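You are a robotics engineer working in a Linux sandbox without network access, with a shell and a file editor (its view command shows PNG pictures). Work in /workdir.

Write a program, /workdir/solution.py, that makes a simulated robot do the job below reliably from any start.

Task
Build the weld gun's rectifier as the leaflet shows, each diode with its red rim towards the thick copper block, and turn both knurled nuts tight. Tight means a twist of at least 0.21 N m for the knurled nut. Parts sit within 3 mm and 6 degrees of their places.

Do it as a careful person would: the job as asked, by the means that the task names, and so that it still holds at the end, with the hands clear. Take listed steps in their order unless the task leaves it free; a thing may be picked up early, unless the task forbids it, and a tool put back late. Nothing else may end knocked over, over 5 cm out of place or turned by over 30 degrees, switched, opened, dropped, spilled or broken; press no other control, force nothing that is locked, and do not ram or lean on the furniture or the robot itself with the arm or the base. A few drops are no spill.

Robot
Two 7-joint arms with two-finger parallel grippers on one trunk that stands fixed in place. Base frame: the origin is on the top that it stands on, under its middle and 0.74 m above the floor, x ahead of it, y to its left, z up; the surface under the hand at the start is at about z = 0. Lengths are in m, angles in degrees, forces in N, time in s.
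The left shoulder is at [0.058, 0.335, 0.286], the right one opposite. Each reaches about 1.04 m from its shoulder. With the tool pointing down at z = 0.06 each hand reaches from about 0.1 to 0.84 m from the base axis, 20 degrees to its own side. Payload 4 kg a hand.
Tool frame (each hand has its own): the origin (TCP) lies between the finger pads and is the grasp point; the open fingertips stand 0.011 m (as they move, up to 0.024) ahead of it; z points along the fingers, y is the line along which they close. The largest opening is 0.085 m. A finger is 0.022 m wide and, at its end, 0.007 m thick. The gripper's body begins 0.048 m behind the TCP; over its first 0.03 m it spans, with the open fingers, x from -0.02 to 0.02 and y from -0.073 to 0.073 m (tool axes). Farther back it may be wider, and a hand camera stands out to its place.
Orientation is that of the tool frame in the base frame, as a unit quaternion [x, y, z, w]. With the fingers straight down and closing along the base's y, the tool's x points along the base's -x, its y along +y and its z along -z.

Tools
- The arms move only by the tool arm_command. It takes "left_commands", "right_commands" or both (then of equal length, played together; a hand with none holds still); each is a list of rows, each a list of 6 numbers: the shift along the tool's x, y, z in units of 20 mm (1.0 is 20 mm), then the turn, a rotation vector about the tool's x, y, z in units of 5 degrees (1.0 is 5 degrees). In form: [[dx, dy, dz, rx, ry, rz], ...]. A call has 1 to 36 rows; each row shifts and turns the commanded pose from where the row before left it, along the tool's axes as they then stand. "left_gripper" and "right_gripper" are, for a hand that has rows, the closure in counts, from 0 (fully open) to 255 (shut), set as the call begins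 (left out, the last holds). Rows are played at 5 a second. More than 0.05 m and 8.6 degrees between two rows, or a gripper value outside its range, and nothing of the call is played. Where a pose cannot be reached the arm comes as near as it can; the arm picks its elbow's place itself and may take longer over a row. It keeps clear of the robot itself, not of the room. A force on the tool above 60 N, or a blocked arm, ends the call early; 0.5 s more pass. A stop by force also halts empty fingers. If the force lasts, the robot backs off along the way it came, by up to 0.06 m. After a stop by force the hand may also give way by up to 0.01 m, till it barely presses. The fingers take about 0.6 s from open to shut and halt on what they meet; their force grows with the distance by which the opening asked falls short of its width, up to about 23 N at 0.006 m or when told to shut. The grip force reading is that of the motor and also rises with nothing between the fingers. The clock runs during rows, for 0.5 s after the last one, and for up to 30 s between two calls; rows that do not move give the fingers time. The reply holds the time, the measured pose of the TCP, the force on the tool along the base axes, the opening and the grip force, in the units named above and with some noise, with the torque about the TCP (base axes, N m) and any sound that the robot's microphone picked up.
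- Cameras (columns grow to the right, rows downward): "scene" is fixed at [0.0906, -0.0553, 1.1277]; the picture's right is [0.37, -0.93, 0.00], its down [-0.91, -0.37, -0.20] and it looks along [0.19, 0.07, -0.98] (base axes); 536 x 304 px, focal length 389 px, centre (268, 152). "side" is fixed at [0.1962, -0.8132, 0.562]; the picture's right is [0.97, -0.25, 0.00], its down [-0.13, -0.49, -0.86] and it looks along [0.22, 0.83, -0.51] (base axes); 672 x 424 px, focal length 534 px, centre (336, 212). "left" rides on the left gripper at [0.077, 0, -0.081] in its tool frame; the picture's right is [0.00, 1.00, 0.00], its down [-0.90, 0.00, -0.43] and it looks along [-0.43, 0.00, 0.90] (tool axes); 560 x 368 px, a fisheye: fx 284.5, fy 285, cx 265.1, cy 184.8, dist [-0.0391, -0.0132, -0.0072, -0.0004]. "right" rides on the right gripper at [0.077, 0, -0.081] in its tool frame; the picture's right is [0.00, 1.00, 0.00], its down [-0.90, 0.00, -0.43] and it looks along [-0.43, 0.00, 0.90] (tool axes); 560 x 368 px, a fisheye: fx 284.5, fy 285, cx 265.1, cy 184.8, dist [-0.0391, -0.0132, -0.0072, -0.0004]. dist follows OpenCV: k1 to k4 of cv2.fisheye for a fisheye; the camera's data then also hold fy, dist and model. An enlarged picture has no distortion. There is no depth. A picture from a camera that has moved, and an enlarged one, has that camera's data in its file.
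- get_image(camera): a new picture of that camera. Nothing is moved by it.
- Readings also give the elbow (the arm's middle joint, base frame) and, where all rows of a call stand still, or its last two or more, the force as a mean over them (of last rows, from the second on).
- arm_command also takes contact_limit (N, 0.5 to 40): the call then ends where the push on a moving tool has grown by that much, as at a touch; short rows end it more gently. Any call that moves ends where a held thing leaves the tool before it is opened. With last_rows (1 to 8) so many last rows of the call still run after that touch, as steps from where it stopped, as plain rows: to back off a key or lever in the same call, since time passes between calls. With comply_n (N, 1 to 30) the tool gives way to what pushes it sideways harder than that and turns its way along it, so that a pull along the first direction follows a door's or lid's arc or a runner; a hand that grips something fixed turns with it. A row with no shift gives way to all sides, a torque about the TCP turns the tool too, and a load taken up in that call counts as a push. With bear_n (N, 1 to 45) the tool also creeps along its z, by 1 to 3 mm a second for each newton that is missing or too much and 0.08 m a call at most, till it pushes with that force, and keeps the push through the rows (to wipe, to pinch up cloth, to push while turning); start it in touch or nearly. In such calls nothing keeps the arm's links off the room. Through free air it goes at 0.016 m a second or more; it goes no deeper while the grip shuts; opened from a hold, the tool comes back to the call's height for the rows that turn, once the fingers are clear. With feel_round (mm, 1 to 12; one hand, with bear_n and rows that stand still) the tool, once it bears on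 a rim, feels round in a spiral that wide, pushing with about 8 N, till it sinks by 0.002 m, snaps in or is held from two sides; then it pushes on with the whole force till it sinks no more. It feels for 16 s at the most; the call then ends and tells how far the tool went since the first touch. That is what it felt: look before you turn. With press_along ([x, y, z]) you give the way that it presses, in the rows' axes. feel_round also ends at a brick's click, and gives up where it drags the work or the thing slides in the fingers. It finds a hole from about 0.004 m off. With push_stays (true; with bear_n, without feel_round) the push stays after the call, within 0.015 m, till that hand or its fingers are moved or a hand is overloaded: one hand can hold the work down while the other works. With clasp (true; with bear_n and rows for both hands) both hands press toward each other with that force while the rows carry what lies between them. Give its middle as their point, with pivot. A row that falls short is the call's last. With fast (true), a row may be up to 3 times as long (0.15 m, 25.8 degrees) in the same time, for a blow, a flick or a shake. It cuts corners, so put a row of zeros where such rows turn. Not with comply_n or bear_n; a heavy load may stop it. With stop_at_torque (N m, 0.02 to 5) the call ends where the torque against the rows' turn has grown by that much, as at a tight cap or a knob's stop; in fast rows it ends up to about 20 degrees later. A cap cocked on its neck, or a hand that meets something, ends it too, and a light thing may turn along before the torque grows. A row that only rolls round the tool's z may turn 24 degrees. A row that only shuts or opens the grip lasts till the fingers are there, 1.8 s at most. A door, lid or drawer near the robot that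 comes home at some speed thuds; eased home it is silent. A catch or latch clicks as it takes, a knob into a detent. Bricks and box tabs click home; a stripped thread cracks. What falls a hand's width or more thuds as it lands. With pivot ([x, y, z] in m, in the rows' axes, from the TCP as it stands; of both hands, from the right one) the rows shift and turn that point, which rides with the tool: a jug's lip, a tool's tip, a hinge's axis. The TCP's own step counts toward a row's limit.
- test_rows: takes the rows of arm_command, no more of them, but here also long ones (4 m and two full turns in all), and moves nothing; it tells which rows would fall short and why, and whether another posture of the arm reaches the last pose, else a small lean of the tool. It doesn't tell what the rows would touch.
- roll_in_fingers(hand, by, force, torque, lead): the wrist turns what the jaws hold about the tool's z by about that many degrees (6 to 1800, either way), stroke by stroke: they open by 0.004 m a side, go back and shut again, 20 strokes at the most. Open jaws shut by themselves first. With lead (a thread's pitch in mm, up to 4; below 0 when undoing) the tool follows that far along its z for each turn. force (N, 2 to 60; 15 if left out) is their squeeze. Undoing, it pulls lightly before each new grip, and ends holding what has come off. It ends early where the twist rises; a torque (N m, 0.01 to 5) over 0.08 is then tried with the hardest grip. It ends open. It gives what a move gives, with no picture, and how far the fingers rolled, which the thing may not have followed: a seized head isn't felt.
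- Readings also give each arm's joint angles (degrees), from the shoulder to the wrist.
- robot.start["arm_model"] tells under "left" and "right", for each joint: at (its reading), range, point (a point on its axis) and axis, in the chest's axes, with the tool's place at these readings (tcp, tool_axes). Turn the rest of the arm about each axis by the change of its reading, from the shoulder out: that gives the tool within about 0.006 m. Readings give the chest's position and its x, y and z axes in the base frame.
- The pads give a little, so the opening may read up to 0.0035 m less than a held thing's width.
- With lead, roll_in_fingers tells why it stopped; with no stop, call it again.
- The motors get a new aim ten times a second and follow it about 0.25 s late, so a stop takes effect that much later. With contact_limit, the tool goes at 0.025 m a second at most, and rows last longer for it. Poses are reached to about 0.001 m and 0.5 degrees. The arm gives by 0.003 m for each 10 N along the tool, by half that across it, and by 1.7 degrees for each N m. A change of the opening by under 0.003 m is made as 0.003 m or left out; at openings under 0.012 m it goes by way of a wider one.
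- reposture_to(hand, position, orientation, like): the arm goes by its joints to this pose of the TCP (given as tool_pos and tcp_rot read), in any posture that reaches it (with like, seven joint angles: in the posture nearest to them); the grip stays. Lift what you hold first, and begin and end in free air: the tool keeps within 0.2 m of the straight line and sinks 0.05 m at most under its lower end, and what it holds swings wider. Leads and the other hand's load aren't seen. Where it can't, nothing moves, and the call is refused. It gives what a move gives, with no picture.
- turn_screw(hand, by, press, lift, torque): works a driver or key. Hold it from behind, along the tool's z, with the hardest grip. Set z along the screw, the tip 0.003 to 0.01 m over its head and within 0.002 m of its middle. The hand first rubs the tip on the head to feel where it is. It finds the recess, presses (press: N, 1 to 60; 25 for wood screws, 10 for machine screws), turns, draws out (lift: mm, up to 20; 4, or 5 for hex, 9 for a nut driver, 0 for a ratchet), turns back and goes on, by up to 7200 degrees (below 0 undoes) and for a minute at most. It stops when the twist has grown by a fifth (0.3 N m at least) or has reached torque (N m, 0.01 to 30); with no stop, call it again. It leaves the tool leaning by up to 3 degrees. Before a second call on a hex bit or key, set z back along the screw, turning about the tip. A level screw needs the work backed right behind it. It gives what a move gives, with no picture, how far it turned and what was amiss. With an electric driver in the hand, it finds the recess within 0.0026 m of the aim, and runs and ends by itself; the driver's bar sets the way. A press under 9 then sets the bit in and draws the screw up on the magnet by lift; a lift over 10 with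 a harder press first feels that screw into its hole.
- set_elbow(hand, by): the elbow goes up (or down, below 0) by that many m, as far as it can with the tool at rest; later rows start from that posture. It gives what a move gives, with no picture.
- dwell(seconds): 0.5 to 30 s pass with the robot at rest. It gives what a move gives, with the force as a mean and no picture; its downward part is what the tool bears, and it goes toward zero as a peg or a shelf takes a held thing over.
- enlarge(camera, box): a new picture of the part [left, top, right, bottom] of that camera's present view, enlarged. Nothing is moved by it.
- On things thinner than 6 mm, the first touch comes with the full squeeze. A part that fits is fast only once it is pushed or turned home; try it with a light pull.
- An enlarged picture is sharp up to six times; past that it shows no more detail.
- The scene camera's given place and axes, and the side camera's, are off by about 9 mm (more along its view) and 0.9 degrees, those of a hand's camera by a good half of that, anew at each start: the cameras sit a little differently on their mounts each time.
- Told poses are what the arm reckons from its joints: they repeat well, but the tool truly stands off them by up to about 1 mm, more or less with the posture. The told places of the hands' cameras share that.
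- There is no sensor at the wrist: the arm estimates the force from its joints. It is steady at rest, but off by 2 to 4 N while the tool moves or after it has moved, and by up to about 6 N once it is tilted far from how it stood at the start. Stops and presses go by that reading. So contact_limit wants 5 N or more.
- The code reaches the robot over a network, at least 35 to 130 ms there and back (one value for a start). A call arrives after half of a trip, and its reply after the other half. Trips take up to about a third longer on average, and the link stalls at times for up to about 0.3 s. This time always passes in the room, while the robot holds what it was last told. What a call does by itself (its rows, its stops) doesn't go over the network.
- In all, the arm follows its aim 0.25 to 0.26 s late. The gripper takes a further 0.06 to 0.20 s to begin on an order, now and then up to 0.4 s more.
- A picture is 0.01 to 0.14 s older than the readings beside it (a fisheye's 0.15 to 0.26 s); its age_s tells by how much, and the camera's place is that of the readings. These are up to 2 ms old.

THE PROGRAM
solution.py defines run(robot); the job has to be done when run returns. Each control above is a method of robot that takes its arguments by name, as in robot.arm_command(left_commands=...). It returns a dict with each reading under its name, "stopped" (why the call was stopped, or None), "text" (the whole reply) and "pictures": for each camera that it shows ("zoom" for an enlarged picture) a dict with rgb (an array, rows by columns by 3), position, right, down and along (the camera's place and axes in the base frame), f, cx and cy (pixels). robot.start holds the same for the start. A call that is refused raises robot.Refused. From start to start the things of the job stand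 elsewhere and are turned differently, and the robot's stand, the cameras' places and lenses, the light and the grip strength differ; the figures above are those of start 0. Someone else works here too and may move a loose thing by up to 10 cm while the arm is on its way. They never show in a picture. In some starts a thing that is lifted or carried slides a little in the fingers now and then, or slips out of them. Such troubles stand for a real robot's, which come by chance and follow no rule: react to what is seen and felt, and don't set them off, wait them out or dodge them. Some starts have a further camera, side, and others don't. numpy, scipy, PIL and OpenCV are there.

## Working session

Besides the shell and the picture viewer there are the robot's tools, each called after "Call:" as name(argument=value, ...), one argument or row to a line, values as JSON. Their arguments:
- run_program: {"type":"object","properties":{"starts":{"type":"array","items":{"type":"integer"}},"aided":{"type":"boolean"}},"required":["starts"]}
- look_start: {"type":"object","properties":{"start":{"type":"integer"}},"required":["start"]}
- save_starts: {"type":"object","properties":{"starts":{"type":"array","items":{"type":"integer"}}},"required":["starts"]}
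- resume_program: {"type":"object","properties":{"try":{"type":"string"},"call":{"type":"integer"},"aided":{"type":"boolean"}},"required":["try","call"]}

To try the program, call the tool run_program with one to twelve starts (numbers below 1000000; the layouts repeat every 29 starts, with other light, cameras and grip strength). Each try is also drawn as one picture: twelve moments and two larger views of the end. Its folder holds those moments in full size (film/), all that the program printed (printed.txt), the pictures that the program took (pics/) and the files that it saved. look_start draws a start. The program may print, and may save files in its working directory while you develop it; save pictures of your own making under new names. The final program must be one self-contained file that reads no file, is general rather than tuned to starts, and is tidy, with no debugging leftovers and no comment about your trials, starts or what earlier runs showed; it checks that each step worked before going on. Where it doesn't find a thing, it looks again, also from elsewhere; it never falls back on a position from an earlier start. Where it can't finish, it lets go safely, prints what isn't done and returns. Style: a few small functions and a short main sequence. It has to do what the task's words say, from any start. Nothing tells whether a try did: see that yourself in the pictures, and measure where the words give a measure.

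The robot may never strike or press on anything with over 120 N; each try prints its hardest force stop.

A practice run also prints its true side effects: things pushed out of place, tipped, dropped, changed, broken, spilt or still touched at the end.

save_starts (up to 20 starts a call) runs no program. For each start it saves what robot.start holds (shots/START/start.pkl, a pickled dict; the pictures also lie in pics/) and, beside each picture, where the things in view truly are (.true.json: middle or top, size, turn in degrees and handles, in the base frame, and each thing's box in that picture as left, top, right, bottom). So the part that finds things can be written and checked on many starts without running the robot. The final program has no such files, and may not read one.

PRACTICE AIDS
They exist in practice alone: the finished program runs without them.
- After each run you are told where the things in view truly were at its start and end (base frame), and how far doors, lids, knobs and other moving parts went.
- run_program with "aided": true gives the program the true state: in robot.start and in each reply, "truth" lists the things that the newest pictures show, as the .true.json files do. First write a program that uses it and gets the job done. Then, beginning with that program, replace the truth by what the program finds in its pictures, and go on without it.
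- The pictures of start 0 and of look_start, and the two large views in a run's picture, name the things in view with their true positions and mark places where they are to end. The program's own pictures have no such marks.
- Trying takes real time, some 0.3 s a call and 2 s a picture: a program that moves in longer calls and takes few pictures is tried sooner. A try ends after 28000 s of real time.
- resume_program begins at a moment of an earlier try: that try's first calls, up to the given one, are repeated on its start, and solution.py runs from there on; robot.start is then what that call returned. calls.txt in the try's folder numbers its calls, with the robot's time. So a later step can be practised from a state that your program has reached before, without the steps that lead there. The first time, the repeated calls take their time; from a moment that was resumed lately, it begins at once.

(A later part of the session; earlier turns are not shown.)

```bash
cd /workdir && ls && wc -l src/*.py dbg*.py && cat build.sh && cat src/a_geom.py src/b_parts.py
```

```text
base.py
build.sh
dbg.py
dbg_end.py
dims.py
dims2.py
dims3.py
dtest.py
e1.py
e2.py
e3.py
e4.py
e5.py
ebase.py
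ins.py
leaf.py
lg.sh
lib0.py
mont.py
off.py
pics
plotlay.py
rl.py
runs
shots
solution.py
src
start0
stats.py
sub.py
t1.py
t2.py
t3.py
t4.py
t5.py
t6.py
tmp
tr.py
  198 src/a_geom.py
  169 src/b_parts.py
  189 src/c_vision.py
  194 src/d_arm.py
  172 src/e_route.py
  222 src/f_find.py
  119 src/g_fallen.py
  179 src/h_plan.py
  374 src/i_handle.py
   43 dbg.py
    7 dbg_end.py
 1866 total
#!/bin/bash
# usage: build.sh [extra files]  -> solution.py
cd /workdir; cat src/[a-z]_*.py "$@" > solution.py; python3 -c "import ast;ast.parse(open('/workdir/solution.py').read())" && wc -l solution.py
"""Builds the weld gun's rectifier with two arms, by sight and touch."""
from collections import namedtuple
from contextlib import contextmanager, suppress
from dataclasses import dataclass, replace
from functools import lru_cache
from itertools import islice, product

import cv2
import numpy as np
from scipy.ndimage import maximum_filter1d
from scipy.optimize import least_squares
from scipy.spatial.transform import Rotation

MM = 0.001


class Trouble(Exception):
    """A step did not work out."""


# ---------------------------------------------------------------- frames (4 x 4, metres and degrees)

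def shift(x=0.0, y=0.0, z=0.0):
    frame = np.eye(4)
    frame[:3, 3] = x, y, z
    return frame


def turn(x=0.0, y=0.0, z=0.0):
    frame = np.eye(4)
    frame[:3, :3] = cv2.Rodrigues(np.radians([x, y, z], dtype=float))[0]
    return frame


def inverse(frame):
    return np.linalg.inv(frame)


def moved(frame, points):
    return np.asarray(points) @ frame[:3, :3].T + frame[:3, 3]


def twist(six):
    return shift(*six[:3]) @ turn(*six[3:])


def six_of(frame):
    return np.r_[frame[:3, 3], Rotation.from_matrix(frame[:3, :3]).as_rotvec(degrees=True)]


def first(items):
    return items[0]


def unit(v):
    return v / np.maximum(np.linalg.norm(v, axis=-1, keepdims=True), 1e-12)


def wrap(angle):
    return (angle + 180) % 360 - 180


def bearing(v):
    return np.degrees(np.arctan2(v[1], v[0]))


def yaw_of(frame):
    return bearing(frame[:2, 0])


def tilt_of(frame):
    return np.degrees(np.arccos(min(frame[2, 2], 1.0)))


def lean_of(tool):
    return bearing([-tool[2, 2], tool[2, 0]])


def apart(a, b):
    """Distance of two frames as seen from above."""
    return np.linalg.norm(a[:2, 3] - b[:2, 3])


def flat(x, y, yaw=0.0, z=0.0):
    return shift(x, y, z) @ turn(z=yaw)


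def levelled(frame, z):
    return flat(*frame[:2, 3], yaw_of(frame), z)


def raised(frame, by):
    return shift(z=by) @ frame


def aimed(start, end):
    """A frame at start whose z points at end."""
    v = np.subtract(end, start)
    return flat(*start[:2], bearing(v), start[2]) @ turn(y=bearing([v[2], np.hypot(*v[:2])]))


def tool_frame(point, yaw, lean=0.0):
    """Fingers down, camera side towards yaw; with lean the fingers point towards that side."""
    return shift(*point) @ turn(z=yaw) @ turn(y=-lean) @ turn(x=180)


# ---------------------------------------------------------------- shapes (sizes in mm)

def box(x0, x1, y0, y1, z0, z1):
    return np.array([[x0, y0], [x1, y0], [x1, y1], [x0, y1]]) * MM, z0 * MM, z1 * MM


def disc(width, z0, z1, x=0.0, y=0.0):
    a = np.arange(24) * np.pi / 12
    return (np.c_[np.cos(a), np.sin(a)] * width / 2 * 1.004 + [x, y]) * MM, z0 * MM, z1 * MM


def outward(outline):
    along = unit(np.roll(outline, -1, 0) - outline)
    return np.c_[along[:, 1], -along[:, 0], np.zeros(len(outline))]


def prism_planes(outline, z0, z1):
    normals = outward(outline)
    return np.vstack([np.c_[normals, -(normals[:, :2] * outline).sum(1)], [0, 0, 1, -z1], [0, 0, -1, z0]])


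def rim_edges(outline, z, side, hole=False):
    edges, face = [], np.array([0.0, 0.0, side])
    for a, b, normal in zip(outline, np.roll(outline, -1, 0), outward(outline)):
        count = max(1, int(np.linalg.norm(b - a) / (2.2 * MM)))
        for s in (np.arange(count) + 0.5) / count:
            edges.append([[*(a + s * (b - a)), z], [*unit(b - a), 0], face, -face if hole else normal])
    return edges


def prism_edges(outline, z0, z1):
    edges, normals = rim_edges(outline, z1, 1) + rim_edges(outline, z0, -1), outward(outline)
    for p, before, after in zip(outline, np.roll(normals, 1, 0), normals):
        edges += [[[*p, z], [0, 0, 1], before, after] for z in np.arange(z0 + 1.5 * MM, z1 - MM, 2.5 * MM)]
    return edges


def solid(prisms, rims=(), rims_below=()):
    """A shape of upright convex prisms, with the rims (width, z, x, y) of holes in their upper or lower faces."""
    edges = [edge for prism in prisms for edge in prism_edges(*prism)]
    for side, group in ((1, rims), (-1, rims_below)):
        for width, z, *centre in group:
            edges += rim_edges(disc(width, z, z, *centre)[0], z * MM, side, hole=True)
    hulls = [np.array([[*p, z] for z in (z0, z1) for p in outline]) for outline, z0, z1 in prisms]
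    return Shape([prism_planes(*prism) for prism in prisms], hulls, np.array(edges))


def joined(*pieces):
    """One shape of several, each with its frame."""
    edges = [np.concatenate([moved(frame, shape.edges[:, :1]), shape.edges[:, 1:] @ frame[:3, :3].T], axis=1)
             for shape, frame in pieces]
    return Shape([planes @ inverse(frame) for shape, frame in pieces for planes in shape.planes],
                 [moved(frame, hull) for shape, frame in pieces for hull in shape.hulls], np.concatenate(edges))


class Shape:
    """Convex bodies, by their planes and their corners, and points on their edges with the tangent and both faces."""

    def __init__(self, planes, hulls, edges):
        self.planes, self.hulls, self.edges = planes, hulls, edges
        self.points, self.tangents, self.face_a, self.face_b = np.moveaxis(edges, 1, 0)
        self.sharp = (self.face_a * self.face_b).sum(1) < 0.5
        self.corners = np.vstack(hulls)
        self.middle = (self.corners.min(0) + self.corners.max(0)) / 2
        self.radius = np.linalg.norm(self.corners - self.middle, axis=1).max()
        self.height = self.corners[:, 2].max()
        cores = [hull.mean(0) for hull in hulls]
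        self.probes = np.vstack([self.corners, cores, self.points[::1 + len(self.points) // 400]])

    def lowest(self, frame):
        return moved(frame, self.corners)[:, 2].min()

    def grounded(self, frame):
        """The frame put down on the bench, if it nearly is."""
        return raised(frame, -self.lowest(frame)) if self.lowest(frame) < 3 * MM else frame

    def distance(self, points):
        """Lower bound of the points' distance from the shape."""
        return np.min([(points @ p[:, :3].T + p[:, 3]).max(-1) for p in self.planes], axis=0)

    def hides(self, points, eye, grow):
        """Which of the points the shape, grown by that much, hides from the eye."""
        hidden = np.zeros(len(points), bool)
        if (np.linalg.norm(np.cross(unit(points - eye), self.middle - eye), axis=1) > self.radius + 2 * grow).all():
            return hidden
        for planes in (p for p in self.planes if (p @ [*eye, 1]).max() > 0.012):
            start = points @ planes[:, :3].T + planes[:, 3] - grow
            rate = (eye - points) @ planes[:, :3].T + 1e-12
            cross = -start / rate
            enter = np.where(rate < 0, cross, 0).max(1).clip(0)
            hidden |= enter < np.where(rate > 0, cross, 1).min(1).clip(max=1)
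        return hidden


# ---------------------------------------------------------------- the parts (sizes in mm)

# Ranges of brightness, redness and blueness, each as a log ratio to the bench's own blue.
COLOURS = {
    'bench': [(-0.8, 0.32, -0.13, 0.11, -0.1, 0.1)],
    'black': [(-9, -0.45, 0.06, 0.33, -0.3, -0.03)],
    'green': [(-0.7, 9, -9, -0.03, -9, -0.38)],
    'copper': [(-0.3, 9, 0.45, 0.95, -0.72, -0.33), (0.35, 9, 0.23, 0.7, -0.65, -0.21)],
    'brown': [(-1.0, 0.08, 0.32, 0.72, -0.6, -0.25)],
    'pale': [(0.16, 9, 0.03, 0.36, -0.38, -0.1)],
    'blue': [(-9, 9, -9, -0.1, 0.13, 9)],
    'cream': [(-0.8, 9, 0.16, 0.42, -0.75, -0.32)],
    'brass': [(-1.0, 9, 0.22, 0.58, -9, -0.62), (0.3, 9, 0.2, 0.5, -9, -0.42)],
    'paper': [(0.0, 9, 0.19, 0.4, -0.42, -0.25)],
    'red': [(-0.8, 9, 0.55, 9, -0.36, 0.0)],
}


def ring(width, z):
    a = np.arange(16) * np.pi / 8
    return np.c_[np.cos(a) * width / 2, np.sin(a) * width / 2, np.full(16, z)] * MM


def dots(xs, ys, zs):
    return np.array([[x, y, z] for x in xs for y in ys for z in zs]) * MM


def border(x, y, z):
    return np.vstack([dots(np.linspace(-x, x, 8), (-y, y), [z]), dots((-x, x), np.linspace(-y, y, 6)[1:-1], [z])])


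@dataclass(frozen=True, eq=False)
class Kind:
    name: str
    count: int
    shape: Shape
    marks: tuple        # (colour, points, whether they have it); the first two find the part in a coarse picture
    width: float        # between the fingers, which close along the part's y
    grip: tuple         # the middle of what the fingers hold
    tips: float = 2.0   # height of the fingertips over the part's underside
    yaws: tuple = (0,)  # the turns of the hand with which it can be held, besides those that its period gives
    period: int = 0     # the turn after which it looks the same; 0 for round parts
    faces: tuple = ()   # marks that tell its top from its underside
    lean: float = 20    # how far the hand may lean when it builds the part in
    lift: float = 0.03  # how far it has to rise to be free, in m
    spare: float = 14   # how much wider the fingers open

    @property
    def gape(self):
        return min(self.width + self.spare, 85) * MM

    @property
    def over(self):
        """The frame of the part turned over."""
        return shift(z=self.shape.height) @ turn(y=180)


def copper(name, count, thick, nozzles):
    prisms = [box(-54, 54, -24, 24, 0, thick), box(-14, 14, 24, 48, 0, thick), disc(6, thick, thick + 4)]
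    prisms += [box(x - 3.5, x + 3.5, 24, 42, 3, 9) for x in (-30, 30) if nozzles]
    shape = solid(prisms, [(16, thick, 42), (16, thick, -42), (9.3, thick, 0, 36)],
                  [(16, 0, 42), (16, 0, -42), (9.3, 0, 0, 36)])
    marks = (('copper', border(50, 20, thick), True), ('copper', border(60, 30, thick / 2), False),
             ('copper', dots((-10, 10), (29, 36, 43), [thick]), True),
             ('brass', dots((-30, 30), (30, 34, 38), [6]), nozzles))
    faces = ('copper', ring(2, thick + 3.5), False), ('copper', ring(2, 0), True)
    return Kind(name, count, shape, marks, width=72, grip=(0, 12, thick / 2), yaws=(0, 180), period=360, faces=faces)


STUD_X, STUD_TOP = 42, 111
STUDS = [disc(*size, x) for x in (-STUD_X, STUD_X) for size in ((8, 12, STUD_TOP - 1), (6, STUD_TOP - 1, STUD_TOP))]
BASE = Kind('tie plate', 1, solid([box(-58, 58, -28, 28, 0, 12), *STUDS]),
            (('black', border(53, 23, 12), True), ('black', border(65, 35, 6), False)),
            width=8, grip=(STUD_X, 0, 85), tips=70, yaws=(90, 270), period=180, lift=0.012)
SLEEVE = Kind('sleeve', 2, solid([disc(14, 0, 75)], [(9, 75)], [(9, 0)]),
              (('cream', dots([0], [0], range(8, 70, 6)), True), ('cream', ring(30, 75), False),
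               ('cream', ring(11.5, 75), True)), width=14, grip=(0, 0, 59), tips=45, lean=56, lift=0.048)
BOARD = Kind('insulating board', 1,
             solid([box(-56, 56, -26, 26, 0, 4)], [(16, 4, 42), (16, 4, -42)], [(16, 0, 42), (16, 0, -42)]),
             (('green', border(52, 22, 4), True), ('green', border(62, 32, 2), False)),
             width=52, grip=(0, 0, 2), tips=-1, period=180, lift=0.02)
PLATE = copper('thin copper plate', 2, 8, nozzles=False)
BLOCK = copper('thick copper block', 1, 12, nozzles=True)
DIODE_SHAPE = solid([disc(33.8, 0, 2.3), disc(45, 2.3, 10.2), disc(48, 10.2, 13), disc(33.8, 13, 14)],
                    [(9, 14)], [(9, 0)])
DIODE = Kind('diode', 2, DIODE_SHAPE,
             (('red', ring(41, 13), True), ('red', ring(60, 8), False), ('pale', ring(20, 14), True)),
             width=48, grip=(0, 0, 7), faces=(('red', ring(40, 13), True), ('red', ring(39, 2), False)))
TURNED_DIODE = Kind('turned diode', 2, joined((DIODE_SHAPE, DIODE.over)),
                    (('pale', ring(39, 12), True), ('pale', ring(60, 8), False), ('red', ring(39, 12), False)),
                    width=45, grip=(0, 0, 9), tips=6, faces=(('red', ring(39, 12), False), ('red', ring(40, 1), True)))
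PUCK = Kind('thrust puck', 1, solid([disc(40, 0, 9.5), disc(13.5, 9.5, 14)], (), [(9, 0)]),
            (('brown', ring(32, 10), True), ('brown', ring(54, 5), False), ('brown', ring(8, 14), True)),
            width=40, grip=(0, 0, 5))
SPRING = Kind('disc spring', 1, solid([disc(44, 0, 2.5), disc(17, 2.5, 6)]),
              (('blue', ring(32, 4), True), ('blue', ring(54, 0), False)),
              width=44, grip=(0, 0, 1.5), tips=-2, lift=0.02)
YOKE = Kind('yoke', 1,
            solid([box(-58, 58, -14, 14, 0, 12)], [(10, 12, 42), (10, 12, -42)], [(10, 0, 42), (10, 0, -42)]),
            (('pale', border(54, 10, 12), True), ('pale', border(65, 21, 6), False)),
            width=28, grip=(0, 0, 6), period=180)
NUT = Kind('knurled nut', 2, solid([disc(17, 0, 6), disc(28, 6, 17)], [(10.3, 17)], [(10.3, 0)]),
           (('brass', ring(20, 17), True), ('brass', ring(42, 10), False)), width=28, grip=(0, 0, 11), tips=4, lean=2)
KINDS = (BASE, BLOCK, PLATE, BOARD, DIODE, YOKE, PUCK, SPRING, NUT, SLEEVE)

# What a part counts as when it lies on its other face.
TURNED_OVER = {DIODE: TURNED_DIODE, TURNED_DIODE: DIODE, SLEEVE: SLEEVE, BOARD: BOARD, YOKE: YOKE}

# The leaflet's steps: each part, its place on the tie plate, and the height at which it meets what guides it there.
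# A nut's place is where its thread begins.
Step = namedtuple('Step', 'kind place gate')
STEPS = [Step(kind, flat(x * MM, 0, yaw, z * MM), gate * MM) for kind, x, yaw, z, gate in (
    (SLEEVE, -STUD_X, 0, 12.5, STUD_TOP), (SLEEVE, STUD_X, 0, 12.5, STUD_TOP), (BOARD, 0, 0, 12.5, 87.5),
    (PLATE, 0, 0, 16.5, 87.5), (DIODE, 0, 0, 24.5, 28.5), (BLOCK, 0, 180, 38.5, 87.5), (TURNED_DIODE, 0, 0, 50.5, 54.5),
    (PLATE, 0, 0, 64.5, 87.5), (PUCK, 0, 0, 72.5, 76.5), (SPRING, 0, 0, 82, 86), (YOKE, 0, 0, 88, STUD_TOP),
    (NUT, -STUD_X, 0, 106.3, STUD_TOP), (NUT, STUD_X, 0, 106.3, STUD_TOP))]
NUT_SEAT, PITCH, TIGHT = 100 * MM, 1.25, 0.33

# What the sleeves, the board and the spring are laid out on: its height and its shape.
STANDS = {SLEEVE: (6, solid([box(-19, 19, -19, 19, 0, 7), disc(8, 7, 40)])),
          BOARD: (14, solid([box(-50, 50, -20, 20, 0, 14)])),
          SPRING: (14, solid([box(-26, 26, -26, 26, 0, 8), disc(40, 8, 14)]))}

# The leaflet's frame lies under the middle of its lower edge, with x pointing behind it.
LEAFLET = solid([(np.array([[0, 0], [195, 0], [147, 268]]) * MM, -212 * MM, 212 * MM)])
LEAFLET_UPRIGHT = turn(x=90)
WALL = solid([box(155, 255, -1000, 1000, 0, 450)])


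def leaflet_marks(margin):
    """Paper within the leaflet's lower edge and bare bench around it."""
    along = np.linspace(margin - 210, 210 - margin, 8)
    return (('paper', dots([0.48 * margin], along, [0.88 * margin]), True), ('bench', dots([-margin], along, [0]), True),
            *(('bench', dots((0, 15, 30), [side * (210 + margin)], [0]), True) for side in (1, -1)),
            *(('paper', dots([0], [side * (210 - margin)], [0]) + np.outer((.05, .2, .35, .5, .65), [.147, 0, .266]), True)
              for side in (1, -1)))


@dataclass(eq=False)
class Part:
    kind: Kind
    pose: np.ndarray
    step: Step = None  # the step that it fills, once it is built in
    fallen: bool = False
    tight: bool = False

    @property
    def shape(self):
        return self.kind.shape

    @property
    def askew(self):
        return tilt_of(self.pose) > 0.1

    def counts_as(self, kind):
        return kind in (self.kind, TURNED_OVER.get(self.kind))

    def lay(self, pose):
        """Notes a measured pose in its plainest form: face up, y level if it is round, level if it nearly is."""
        if pose[2, 2] < 0 and self.kind in TURNED_OVER:
            self.kind, pose = TURNED_OVER[self.kind], pose @ self.kind.over
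        if tilt_of(pose) < 3:
            pose = levelled(pose, pose[2, 3])
        elif not self.kind.period:
            pose = min((pose @ turn(z=bearing(pose[2, :2]) + side) for side in (0, 180)),
                       key=lambda p: np.linalg.norm(p - pose))
        self.pose = self.shape.grounded(pose)
```

```bash
cd /workdir && cat src/c_vision.py src/d_arm.py
```

```text
# ---------------------------------------------------------------- pictures: colours

class Picture:
    """A picture with its camera's frame, corrected by the mount's measured error."""

    def __init__(self, data, mount=np.eye(4), bench=None):
        self.told = shift(*data['position'])
        axes = np.c_[data['right'], data['down'], data['along']]
        self.told[:3, :3] = Rotation.from_matrix(axes).as_matrix()
        self.frame = self.told @ mount
        self.focal = np.array([data['f'], data.get('fy', data['f'])])
        self.centre = np.array([data['cx'], data['cy']]) - 0.5
        self.fisheye = data.get('dist')
        self.bench = bench
        self.smooth = cv2.GaussianBlur(data['rgb'].astype(np.float32), (0, 0), 0.9)
        self.open = np.ones(self.smooth.shape[:2], np.uint8)
        self.screens = []

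    def project(self, points, frame=None):
        p = moved(inverse(self.frame if frame is None else frame), points)
        if self.fisheye is None:
            return p[..., :2] / np.maximum(p[..., 2:], 1e-3) * self.focal + self.centre
        radius = np.linalg.norm(p[..., :2], axis=-1, keepdims=True) + 1e-12
        angle = np.arctan2(radius, p[..., 2:]).clip(max=1.3)
        bent = angle * np.polyval([*self.fisheye[::-1], 1], angle ** 2)
        return p[..., :2] / radius * bent * self.focal + self.centre

    def scale(self, pose):
        """Pixels to the metre at the distance of a pose."""
        return self.focal[0] / np.linalg.norm(self.frame[:3, 3] - pose[:3, 3])

    def holds(self, pixels, border=4):
        return ((pixels > border) & (pixels < np.array(self.open.shape[::-1]) - 1 - border)).all(-1)

    def covered_by(self, shapes):
        """The pixels that these shapes cover."""
        covered = np.zeros_like(self.open)
        for shape, frame in shapes:
            for hull in shape.hulls:
                corners = moved(frame, np.linspace(*np.split(hull, 2), 4).reshape(-1, 3))
                corners = corners[moved(inverse(self.frame), corners)[:, 2] > 0.03]
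                if len(corners) > 2:
                    cv2.fillConvexPoly(covered, cv2.convexHull(self.project(corners).astype(np.int32)), 1)
        return covered

    def blank(self, shapes):
        """Leaves what these shapes cover out of the search for colours."""
        self.open &= 1 - self.covered_by(shapes)
        return self

    def colours(self, points):
        """The colours at a table of points, and which of them are in view."""
        pixels = self.project(points).astype(np.float32)
        return sample(self.smooth, pixels), cv2.remap(self.open, pixels, None, cv2.INTER_NEAREST) > 0

    def likeness(self, colour, points):
        rgb, in_view = self.colours(points)
        return alikeness(tones(rgb) - self.bench, colour) * in_view, in_view


def sample(image, pixels):
    return cv2.remap(image, pixels.astype(np.float32), None, cv2.INTER_LINEAR, borderMode=cv2.BORDER_REPLICATE)


def tones(rgb):
    """Brightness, redness and blueness."""
    red, green, blue = np.moveaxis(np.log(rgb + 8), -1, 0)
    return np.stack([(red + green + blue) / 3, red - green, blue - green], -1)


def alikeness(tone, colour):
    soft = np.array([0.16, 0.08, 0.08])
    within = [np.minimum(tone - ends[::2], ends[1::2] - tone) / soft + 0.8 for ends in COLOURS[colour]]
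    return np.min(within, axis=-1).max(0).clip(0, 1)


def bench_tone(picture):
    """The colour of the bench where it shines least; it is mostly bare just ahead of the shoulders."""
    rgb, in_view = picture.colours(dots(range(150, 500, 10), range(-300, 301, 10), [0])[None])
    tone = tones(rgb[in_view])
    tone = tone[np.argsort(tone @ [0, 1, -1])]
    return np.median(tone[len(tone) // 20:len(tone) // 3], axis=0)


def resemblance(pictures, marks, pose, offsets=np.zeros((1, 3))):
    """How well the colours fit the marks, from 0 to 1, for each offset of the pose."""
    score = np.ones(len(offsets))
    for colour, points, has in marks:
        alike, seen = np.sum([p.likeness(colour, moved(pose, points) + offsets[:, None]) for p in pictures], axis=0)
        share = (alike / seen.clip(1)).sum(1) / (seen > 0).sum(1).clip(0.7 * len(points))
        score *= share if has else 1 - share
    return score


def scan(pictures, marks, pose, span, turns, steps=15):
    """Slides and turns the marks in their own plane to where their colours fit best."""
    offsets = np.mgrid[-span:span:steps * 1j, -span:span:steps * 1j].reshape(2, -1).T @ pose[:3, :2].T
    scores = np.array([resemblance(pictures, marks, pose @ turn(z=angle), offsets) for angle in turns])
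    near_best = scores >= 0.95 * scores.max()
    i = (scores * near_best).sum(1).argmax()
    return shift(*offsets[near_best[i]].mean(0)) @ pose @ turn(z=turns[i]), scores.max()


# ---------------------------------------------------------------- pictures: edges

def hidden(picture, points, screens):
    """Which of the points lie behind one of the screens."""
    eye, covered = picture.frame[:3, 3], np.zeros(len(points), bool)
    points = points + unit(eye - points) * 1.5 * MM
    for shape, frame in screens:
        back = inverse(frame)
        covered |= shape.hides(moved(back, points), moved(back, eye), 0.5 * MM)
    return covered


def visible_edges(picture, shape, pose, screens, outline_only=False):
    """The shape's edge points that the picture should show, with their pixels and the normals there."""
    eye = moved(inverse(pose), picture.frame[:3, 3])
    ray = unit(eye - shape.points)
    a, b = (shape.face_a * ray).sum(1), (shape.face_b * ray).sum(1)
    keep = ((a > 0) != (b > 0)) & (((shape.face_a * shape.face_b).sum(1) > -0.9) | (a > 0))
    if not outline_only:
        keep |= shape.sharp & (np.minimum(a, b) > 0.2)
    points, tangents = shape.points[keep], shape.tangents[keep]
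    world = moved(pose, points)
    pixels = picture.project(world)
    along = unit(picture.project(moved(pose, points + tangents * 0.2 * MM)) - pixels)
    keep = (~shape.hides(points + ray[keep] * 0.5 * MM, eye, -0.1 * MM) & ~hidden(picture, world, screens)
            & picture.holds(pixels))
    return points[keep], pixels[keep], np.c_[-along[:, 1], along[:, 0]][keep]


def nearest_edges(picture, pixels, normals, reach):
    """For each pixel, the offset along its normal to the colour step that fits best, and that step's size."""
    steps = np.arange(-int(reach) - 3, int(reach) + 4)
    profile = sample(picture.smooth, pixels[:, None] + normals[:, None] * steps[:, None])
    slope = np.linalg.norm(profile[:, 2:] - profile[:, :-2], axis=2)
    before, here, after = slope[:, :-2], slope[:, 1:-1], slope[:, 2:]
    merit = np.sqrt(here) * ((here >= before) & (here >= after)) * np.exp(-(steps[2:-2] / reach) ** 2)
    rows, best = np.arange(len(pixels)), merit.argmax(1)
    before, here, after = before[rows, best], here[rows, best], after[rows, best]
    fraction = (0.5 * (before - after) / np.minimum(before - 2 * here + after, -1e-6)).clip(-1, 1)
    return steps[2:-2][best] + fraction, here * (merit.max(1) > 0)


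def edge_misses(picture, shape, start, change, reach):
    """For each visible edge point: how it moves with the pose, how far off it is, and how clear its edge is."""
    pose = start @ twist(change)
    points, pixels, normals = visible_edges(picture, shape, pose, picture.screens, reach > 1.2 * MM)
    if not len(points):
        return np.zeros((0, 9))
    scale = picture.scale(pose)
    offsets, sizes = nearest_edges(picture, pixels, normals, max(2.0, reach * scale))
    slopes = [((picture.project(moved(start @ twist(change + n), points)) - pixels) * normals).sum(1) / n.max()
              for n in np.diag([0.1 * MM] * 3 + [0.1] * 3)]
    return np.c_[np.array(slopes).T / scale, offsets / scale, np.clip((sizes - 3) / 16, 0, 1),
                 np.full(len(points), 0.3 * MM + 0.4 / scale)]


def refine(pictures, shape, pose, slack, searches=(2.5, 1.5, 1.0, 0.6, 0.4, 0.4)):
    """Fits the shape's edges to the pictures; slack (mm, degrees) is how far the pose may be off along its axes.
    Returns the pose and the share of the edges that the pictures bear out."""
    change, slack = np.zeros(6), np.array(slack) * [MM, MM, MM, 1, 1, 1] + 1e-9
    for reach in np.array(searches) * MM:
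        table = np.vstack([edge_misses(picture, shape, pose, change, reach) for picture in pictures])
        if len(table) < 12:
            return pose, 0.0
        rows, (misses, trust, allowed) = table[:, :6] * slack, table[:, 6:].T
        left, noise = misses, max(0.12 * MM, reach / 4)
        for _ in range(6):
            w = trust / (1 + (left / noise) ** 2) ** 2 / (3 * noise) ** 2
            step = np.linalg.solve(rows.T @ (rows * w[:, None]) + np.eye(6), rows.T @ (w * misses) - change / slack)
            left = misses - rows @ step
        change = change + step * slack
    return pose @ twist(change), np.mean((np.abs(left) < allowed) & (trust > 0.15))


def face_fits(pictures, kind, pose):
    """Whether the pictures show the face that the part would turn to them in that pose."""
    for colour, points, has in kind.faces:
        points, votes = moved(pose, points), []
        for picture in pictures:
            alike, in_view = picture.likeness(colour, points[None])
            votes += list(alike[in_view & ~hidden(picture, points, [(kind.shape, pose), *picture.screens])])
        if len(votes) > 4 and (np.mean(votes) > 0.5) != has:
            return False
    return True


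# ---------------------------------------------------------------- the arms

SHOULDERS = {'left': np.array([0.06, 0.33, 0.286]), 'right': np.array([0.06, -0.33, 0.286])}
UPPER_ARM, FOREARM, HAND = 0.4209, 0.3143, 0.3095
JOINT_RANGE = np.array([[-150, -60, 16, -160, 6, -158], [150, 120, 141, 160, 113, 158]])
ROW_UNITS = np.array([0.02] * 3 + [5.0] * 3)
OPEN = 85 * MM
MIDDLE = flat(0.4, 0)


def fingertips(opening):
    """How far the fingertips stand ahead of the TCP."""
    return np.interp(opening / MM, [0, 28.7, 51.6, 72.5, 85.3], [23.8, 23.6, 20.4, 15.5, 10.8]) * MM


@lru_cache(maxsize=None)
def hand_shape(opening_mm):
    half, tip = opening_mm / 2, fingertips(opening_mm * MM) / MM
    wide = max(half + 31, 62)
    prisms = [box(-20, 20, -wide, wide, -100, -48), disc(80, -200, -100), box(66, 100, -15, 15, -114, -80),
              box(36, 80, -12, 12, -128, -100), box(-54, -36, -19, 19, -120, -83), box(33, 77, -46, 46, -162, -140)]
    prisms += [box(-20, 20, half, wide, -48, -30), box(-20, 20, -wide, -half, -48, -30)]
    for thick, back, front in ((7.5, tip - 16, tip), (15, tip - 36, tip - 16), (26, -30, tip - 36)):
        prisms += [box(-11, 11, half, half + thick, back, front), box(-11, 11, -half - thick, -half, back, front)]
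    return solid(prisms)


def posture(side, tool):
    """Base, shoulder, elbow and three wrist angles for a tool frame, with the elbow up."""
    wrist = moved(tool, [0, 0, -HAND]) - SHOULDERS[side]
    elbow = np.arccos(np.clip((wrist @ wrist - UPPER_ARM ** 2 - FOREARM ** 2) / (2 * UPPER_ARM * FOREARM), -1, 1))
    shoulder = (bearing([wrist[2], np.hypot(*wrist[:2])])
                - bearing([UPPER_ARM + FOREARM * np.cos(elbow), FOREARM * np.sin(elbow)]))
    forearm = turn(z=bearing(wrist)) @ turn(y=shoulder + np.degrees(elbow))
    m = inverse(forearm) @ tool @ turn(z=180)
    return np.array([bearing(wrist), shoulder, np.degrees(elbow),
                     bearing(m[:2, 2]), bearing([m[2, 2], np.hypot(*m[:2, 2])]), bearing([-m[2, 0], m[2, 1]])])


def reaches(side, tool, joints=6):
    angles = posture(side, tool)
    return ((angles > JOINT_RANGE[0]) & (angles < JOINT_RANGE[1]))[:joints].all()


def linkage(side, angles):
    """The elbow's place, the wrist's place and the tool frame of a posture."""
    elbow = shift(*SHOULDERS[side]) @ turn(z=angles[0]) @ turn(y=angles[1]) @ shift(z=UPPER_ARM)
    wrist = elbow @ turn(y=angles[2]) @ shift(z=FOREARM)
    tool = wrist @ turn(z=angles[3]) @ turn(y=angles[4]) @ turn(z=angles[5] + 180) @ shift(z=HAND)
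    return elbow[:3, 3], wrist[:3, 3], tool


def line(start, end, step=0.04):
    """Frames along a straight move, the start left out."""
    change = six_of(inverse(start) @ end)
    count = 1 + int(max(np.linalg.norm(change[:3]) / step, np.linalg.norm(change[3:]) / min(8.0, 400 * step)))
    return [start @ twist(change * (i + 1) / count) for i in range(count)]


class Arm:
    def __init__(self, cell, side):
        self.cell, self.side = cell, side
        self.shoulder = SHOULDERS[side]
        self.lens = cell.robot.start['pictures'][side]
        self.camera = inverse(self.tool) @ Picture(self.lens).told
        self.mount, self.bench = np.eye(4), None
        self.load, self.hold = None, None

    @property
    def gripping(self):
        return self.load is not None and (self.load.kind.width - 5) * MM < self.opening < self.load.kind.gape - 4 * MM

    def read(self, name):
        return np.array(self.cell.readings[f'{self.side}_{name}'])

    @property
    def tool(self):
        frame = shift(*self.read('tool_pos'))
        frame[:3, :3] = Rotation.from_quat(self.read('tcp_rot')).as_matrix()
        return frame

    @property
    def opening(self):
        return float(self.read('gripper_width'))

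    @property
    def roll(self):
        return self.read('joint angles')[6] * (1 if self.side == 'left' else -1)

    @property
    def other(self):
        return next(arm for arm in self.cell.arms if arm is not self)

    def follow(self, frames, rest=1, **options):
        """Plays the frames as rows. Returns why the arm stopped early, if it did."""
        frames = [self.tool, *frames]
        rows = [(six_of(inverse(a) @ b) / ROW_UNITS).tolist() for a, b in zip(frames, frames[1:])] + [[0] * 6] * rest
        for i in range(0, len(rows), 36):
            stopped = self.cell.call('arm_command', **{f'{self.side}_commands': rows[i:i + 36]}, **options)
            if stopped:
                return stopped
        return None

    def shun(self, goal):
        """Notes a pose that is not to be tried again for the present step."""
        self.cell.shunned.append((self, goal))

    def shuns(self, tool):
        return any(arm is self and np.abs(six_of(inverse(goal) @ tool) / ROW_UNITS).max() < 0.6
                   for arm, goal in self.cell.shunned)

    def slide(self, goal, step=0.03, **options):
        return self.follow(line(self.tool, goal, step), **options)

    def feel(self, goal, step=MM):
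        """Goes towards the goal until it touches something. Returns whether it did."""
        return bool(self.slide(goal, step, contact_limit=7))

    def settle(self, goal, within=0.35 * MM):
        """Takes out what is left of the way. The motors ignore steps under a millimetre, so it comes from afar."""
        for _ in range(3):
            miss = six_of(inverse(self.tool) @ goal)
            if np.linalg.norm(miss[:2]) < within and abs(miss[2]) < 2 * within and np.abs(miss[3:]).max() < 0.4:
                break
            above = goal @ shift(z=-3 * MM)
            self.follow(line(self.tool, above, 0.01) + [above, goal], rest=2)

    def jaws(self, opening):
        counts = np.interp(opening / MM, [0, 28.7, 51.6, 72.5, 85.3], [255, 170, 100, 40, 0])
        self.follow([], rest=3, **{f'{self.side}_gripper': int(counts)})

    def snapshot(self):
        data = self.cell.robot.get_image(camera=self.side)['pictures'][self.side]
        picture = Picture(data, self.mount, self.bench).blank([hand_of(self)])
        if self.bench is None:
            self.bench = picture.bench = bench_tone(picture)
        return picture

    def zoom(self, points, margin):
        """An enlarged picture of these points, with a margin in metres around them."""
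        lens, frame = Picture(self.lens), self.tool @ self.camera @ self.mount
        pixels = lens.project(points, frame)
        margin = margin * lens.focal[0] / np.linalg.norm(points.mean(0) - frame[:3, 3])
        half = np.maximum(np.ptp(pixels, axis=0) / 2 + margin, 36)
        middle, size = (pixels.min(0) + pixels.max(0)) / 2, np.array(lens.open.shape[::-1])
        corners = np.r_[(middle - half).clip(0, size - 40), (middle + half).clip(40, size)]
        reply = self.cell.robot.enlarge(camera=self.side, box=[int(c) for c in corners])
        return Picture(reply['pictures']['zoom'], self.mount, self.bench)


class Cell:
    """The robot and what it knows of the bench."""

    def __init__(self, robot):
        self.robot, self.readings = robot, dict(robot.start)
        self.arms = [Arm(self, side) for side in SHOULDERS]
        self.parts, self.stands, self.shunned = [], [], []
        self.lost_at, self.in_doubt = MIDDLE, False
        self.fixed = MAST + [(COLUMN, flat(*shoulder[:2])) for shoulder in SHOULDERS.values()]

    def call(self, control, **arguments):
        try:
            reply = getattr(self.robot, control)(**arguments)
        except self.robot.Refused as refusal:
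            raise Trouble(f'{control} was refused: {refusal}') from refusal
        self.readings.update(reply)
        return reply['stopped']

    def things(self, *but):
        """The shapes of the parts that are not in a hand."""
        held = [arm.load for arm in self.arms]
        return [(part.shape, part.pose) for part in self.parts if part not in but and part not in held]

    def obstacles(self, *but):
        stands = [stand for stand in self.stands if all(apart(stand[1], part.pose) > 0.01 for part in but)]
        return self.fixed + stands + self.things(*but)

    @property
    def base(self):
        return next(part for part in self.parts if part.kind is BASE)

    @property
    def stack(self):
        return [part for step in STEPS for part in self.parts if part.step is step]

    @property
    def step(self):
        """The first step of the leaflet that is not done."""
        return next((step for step in STEPS if all(part.step is not step for part in self.parts)), None)

    def place_of(self, step):
        return self.base.pose @ step.place
```

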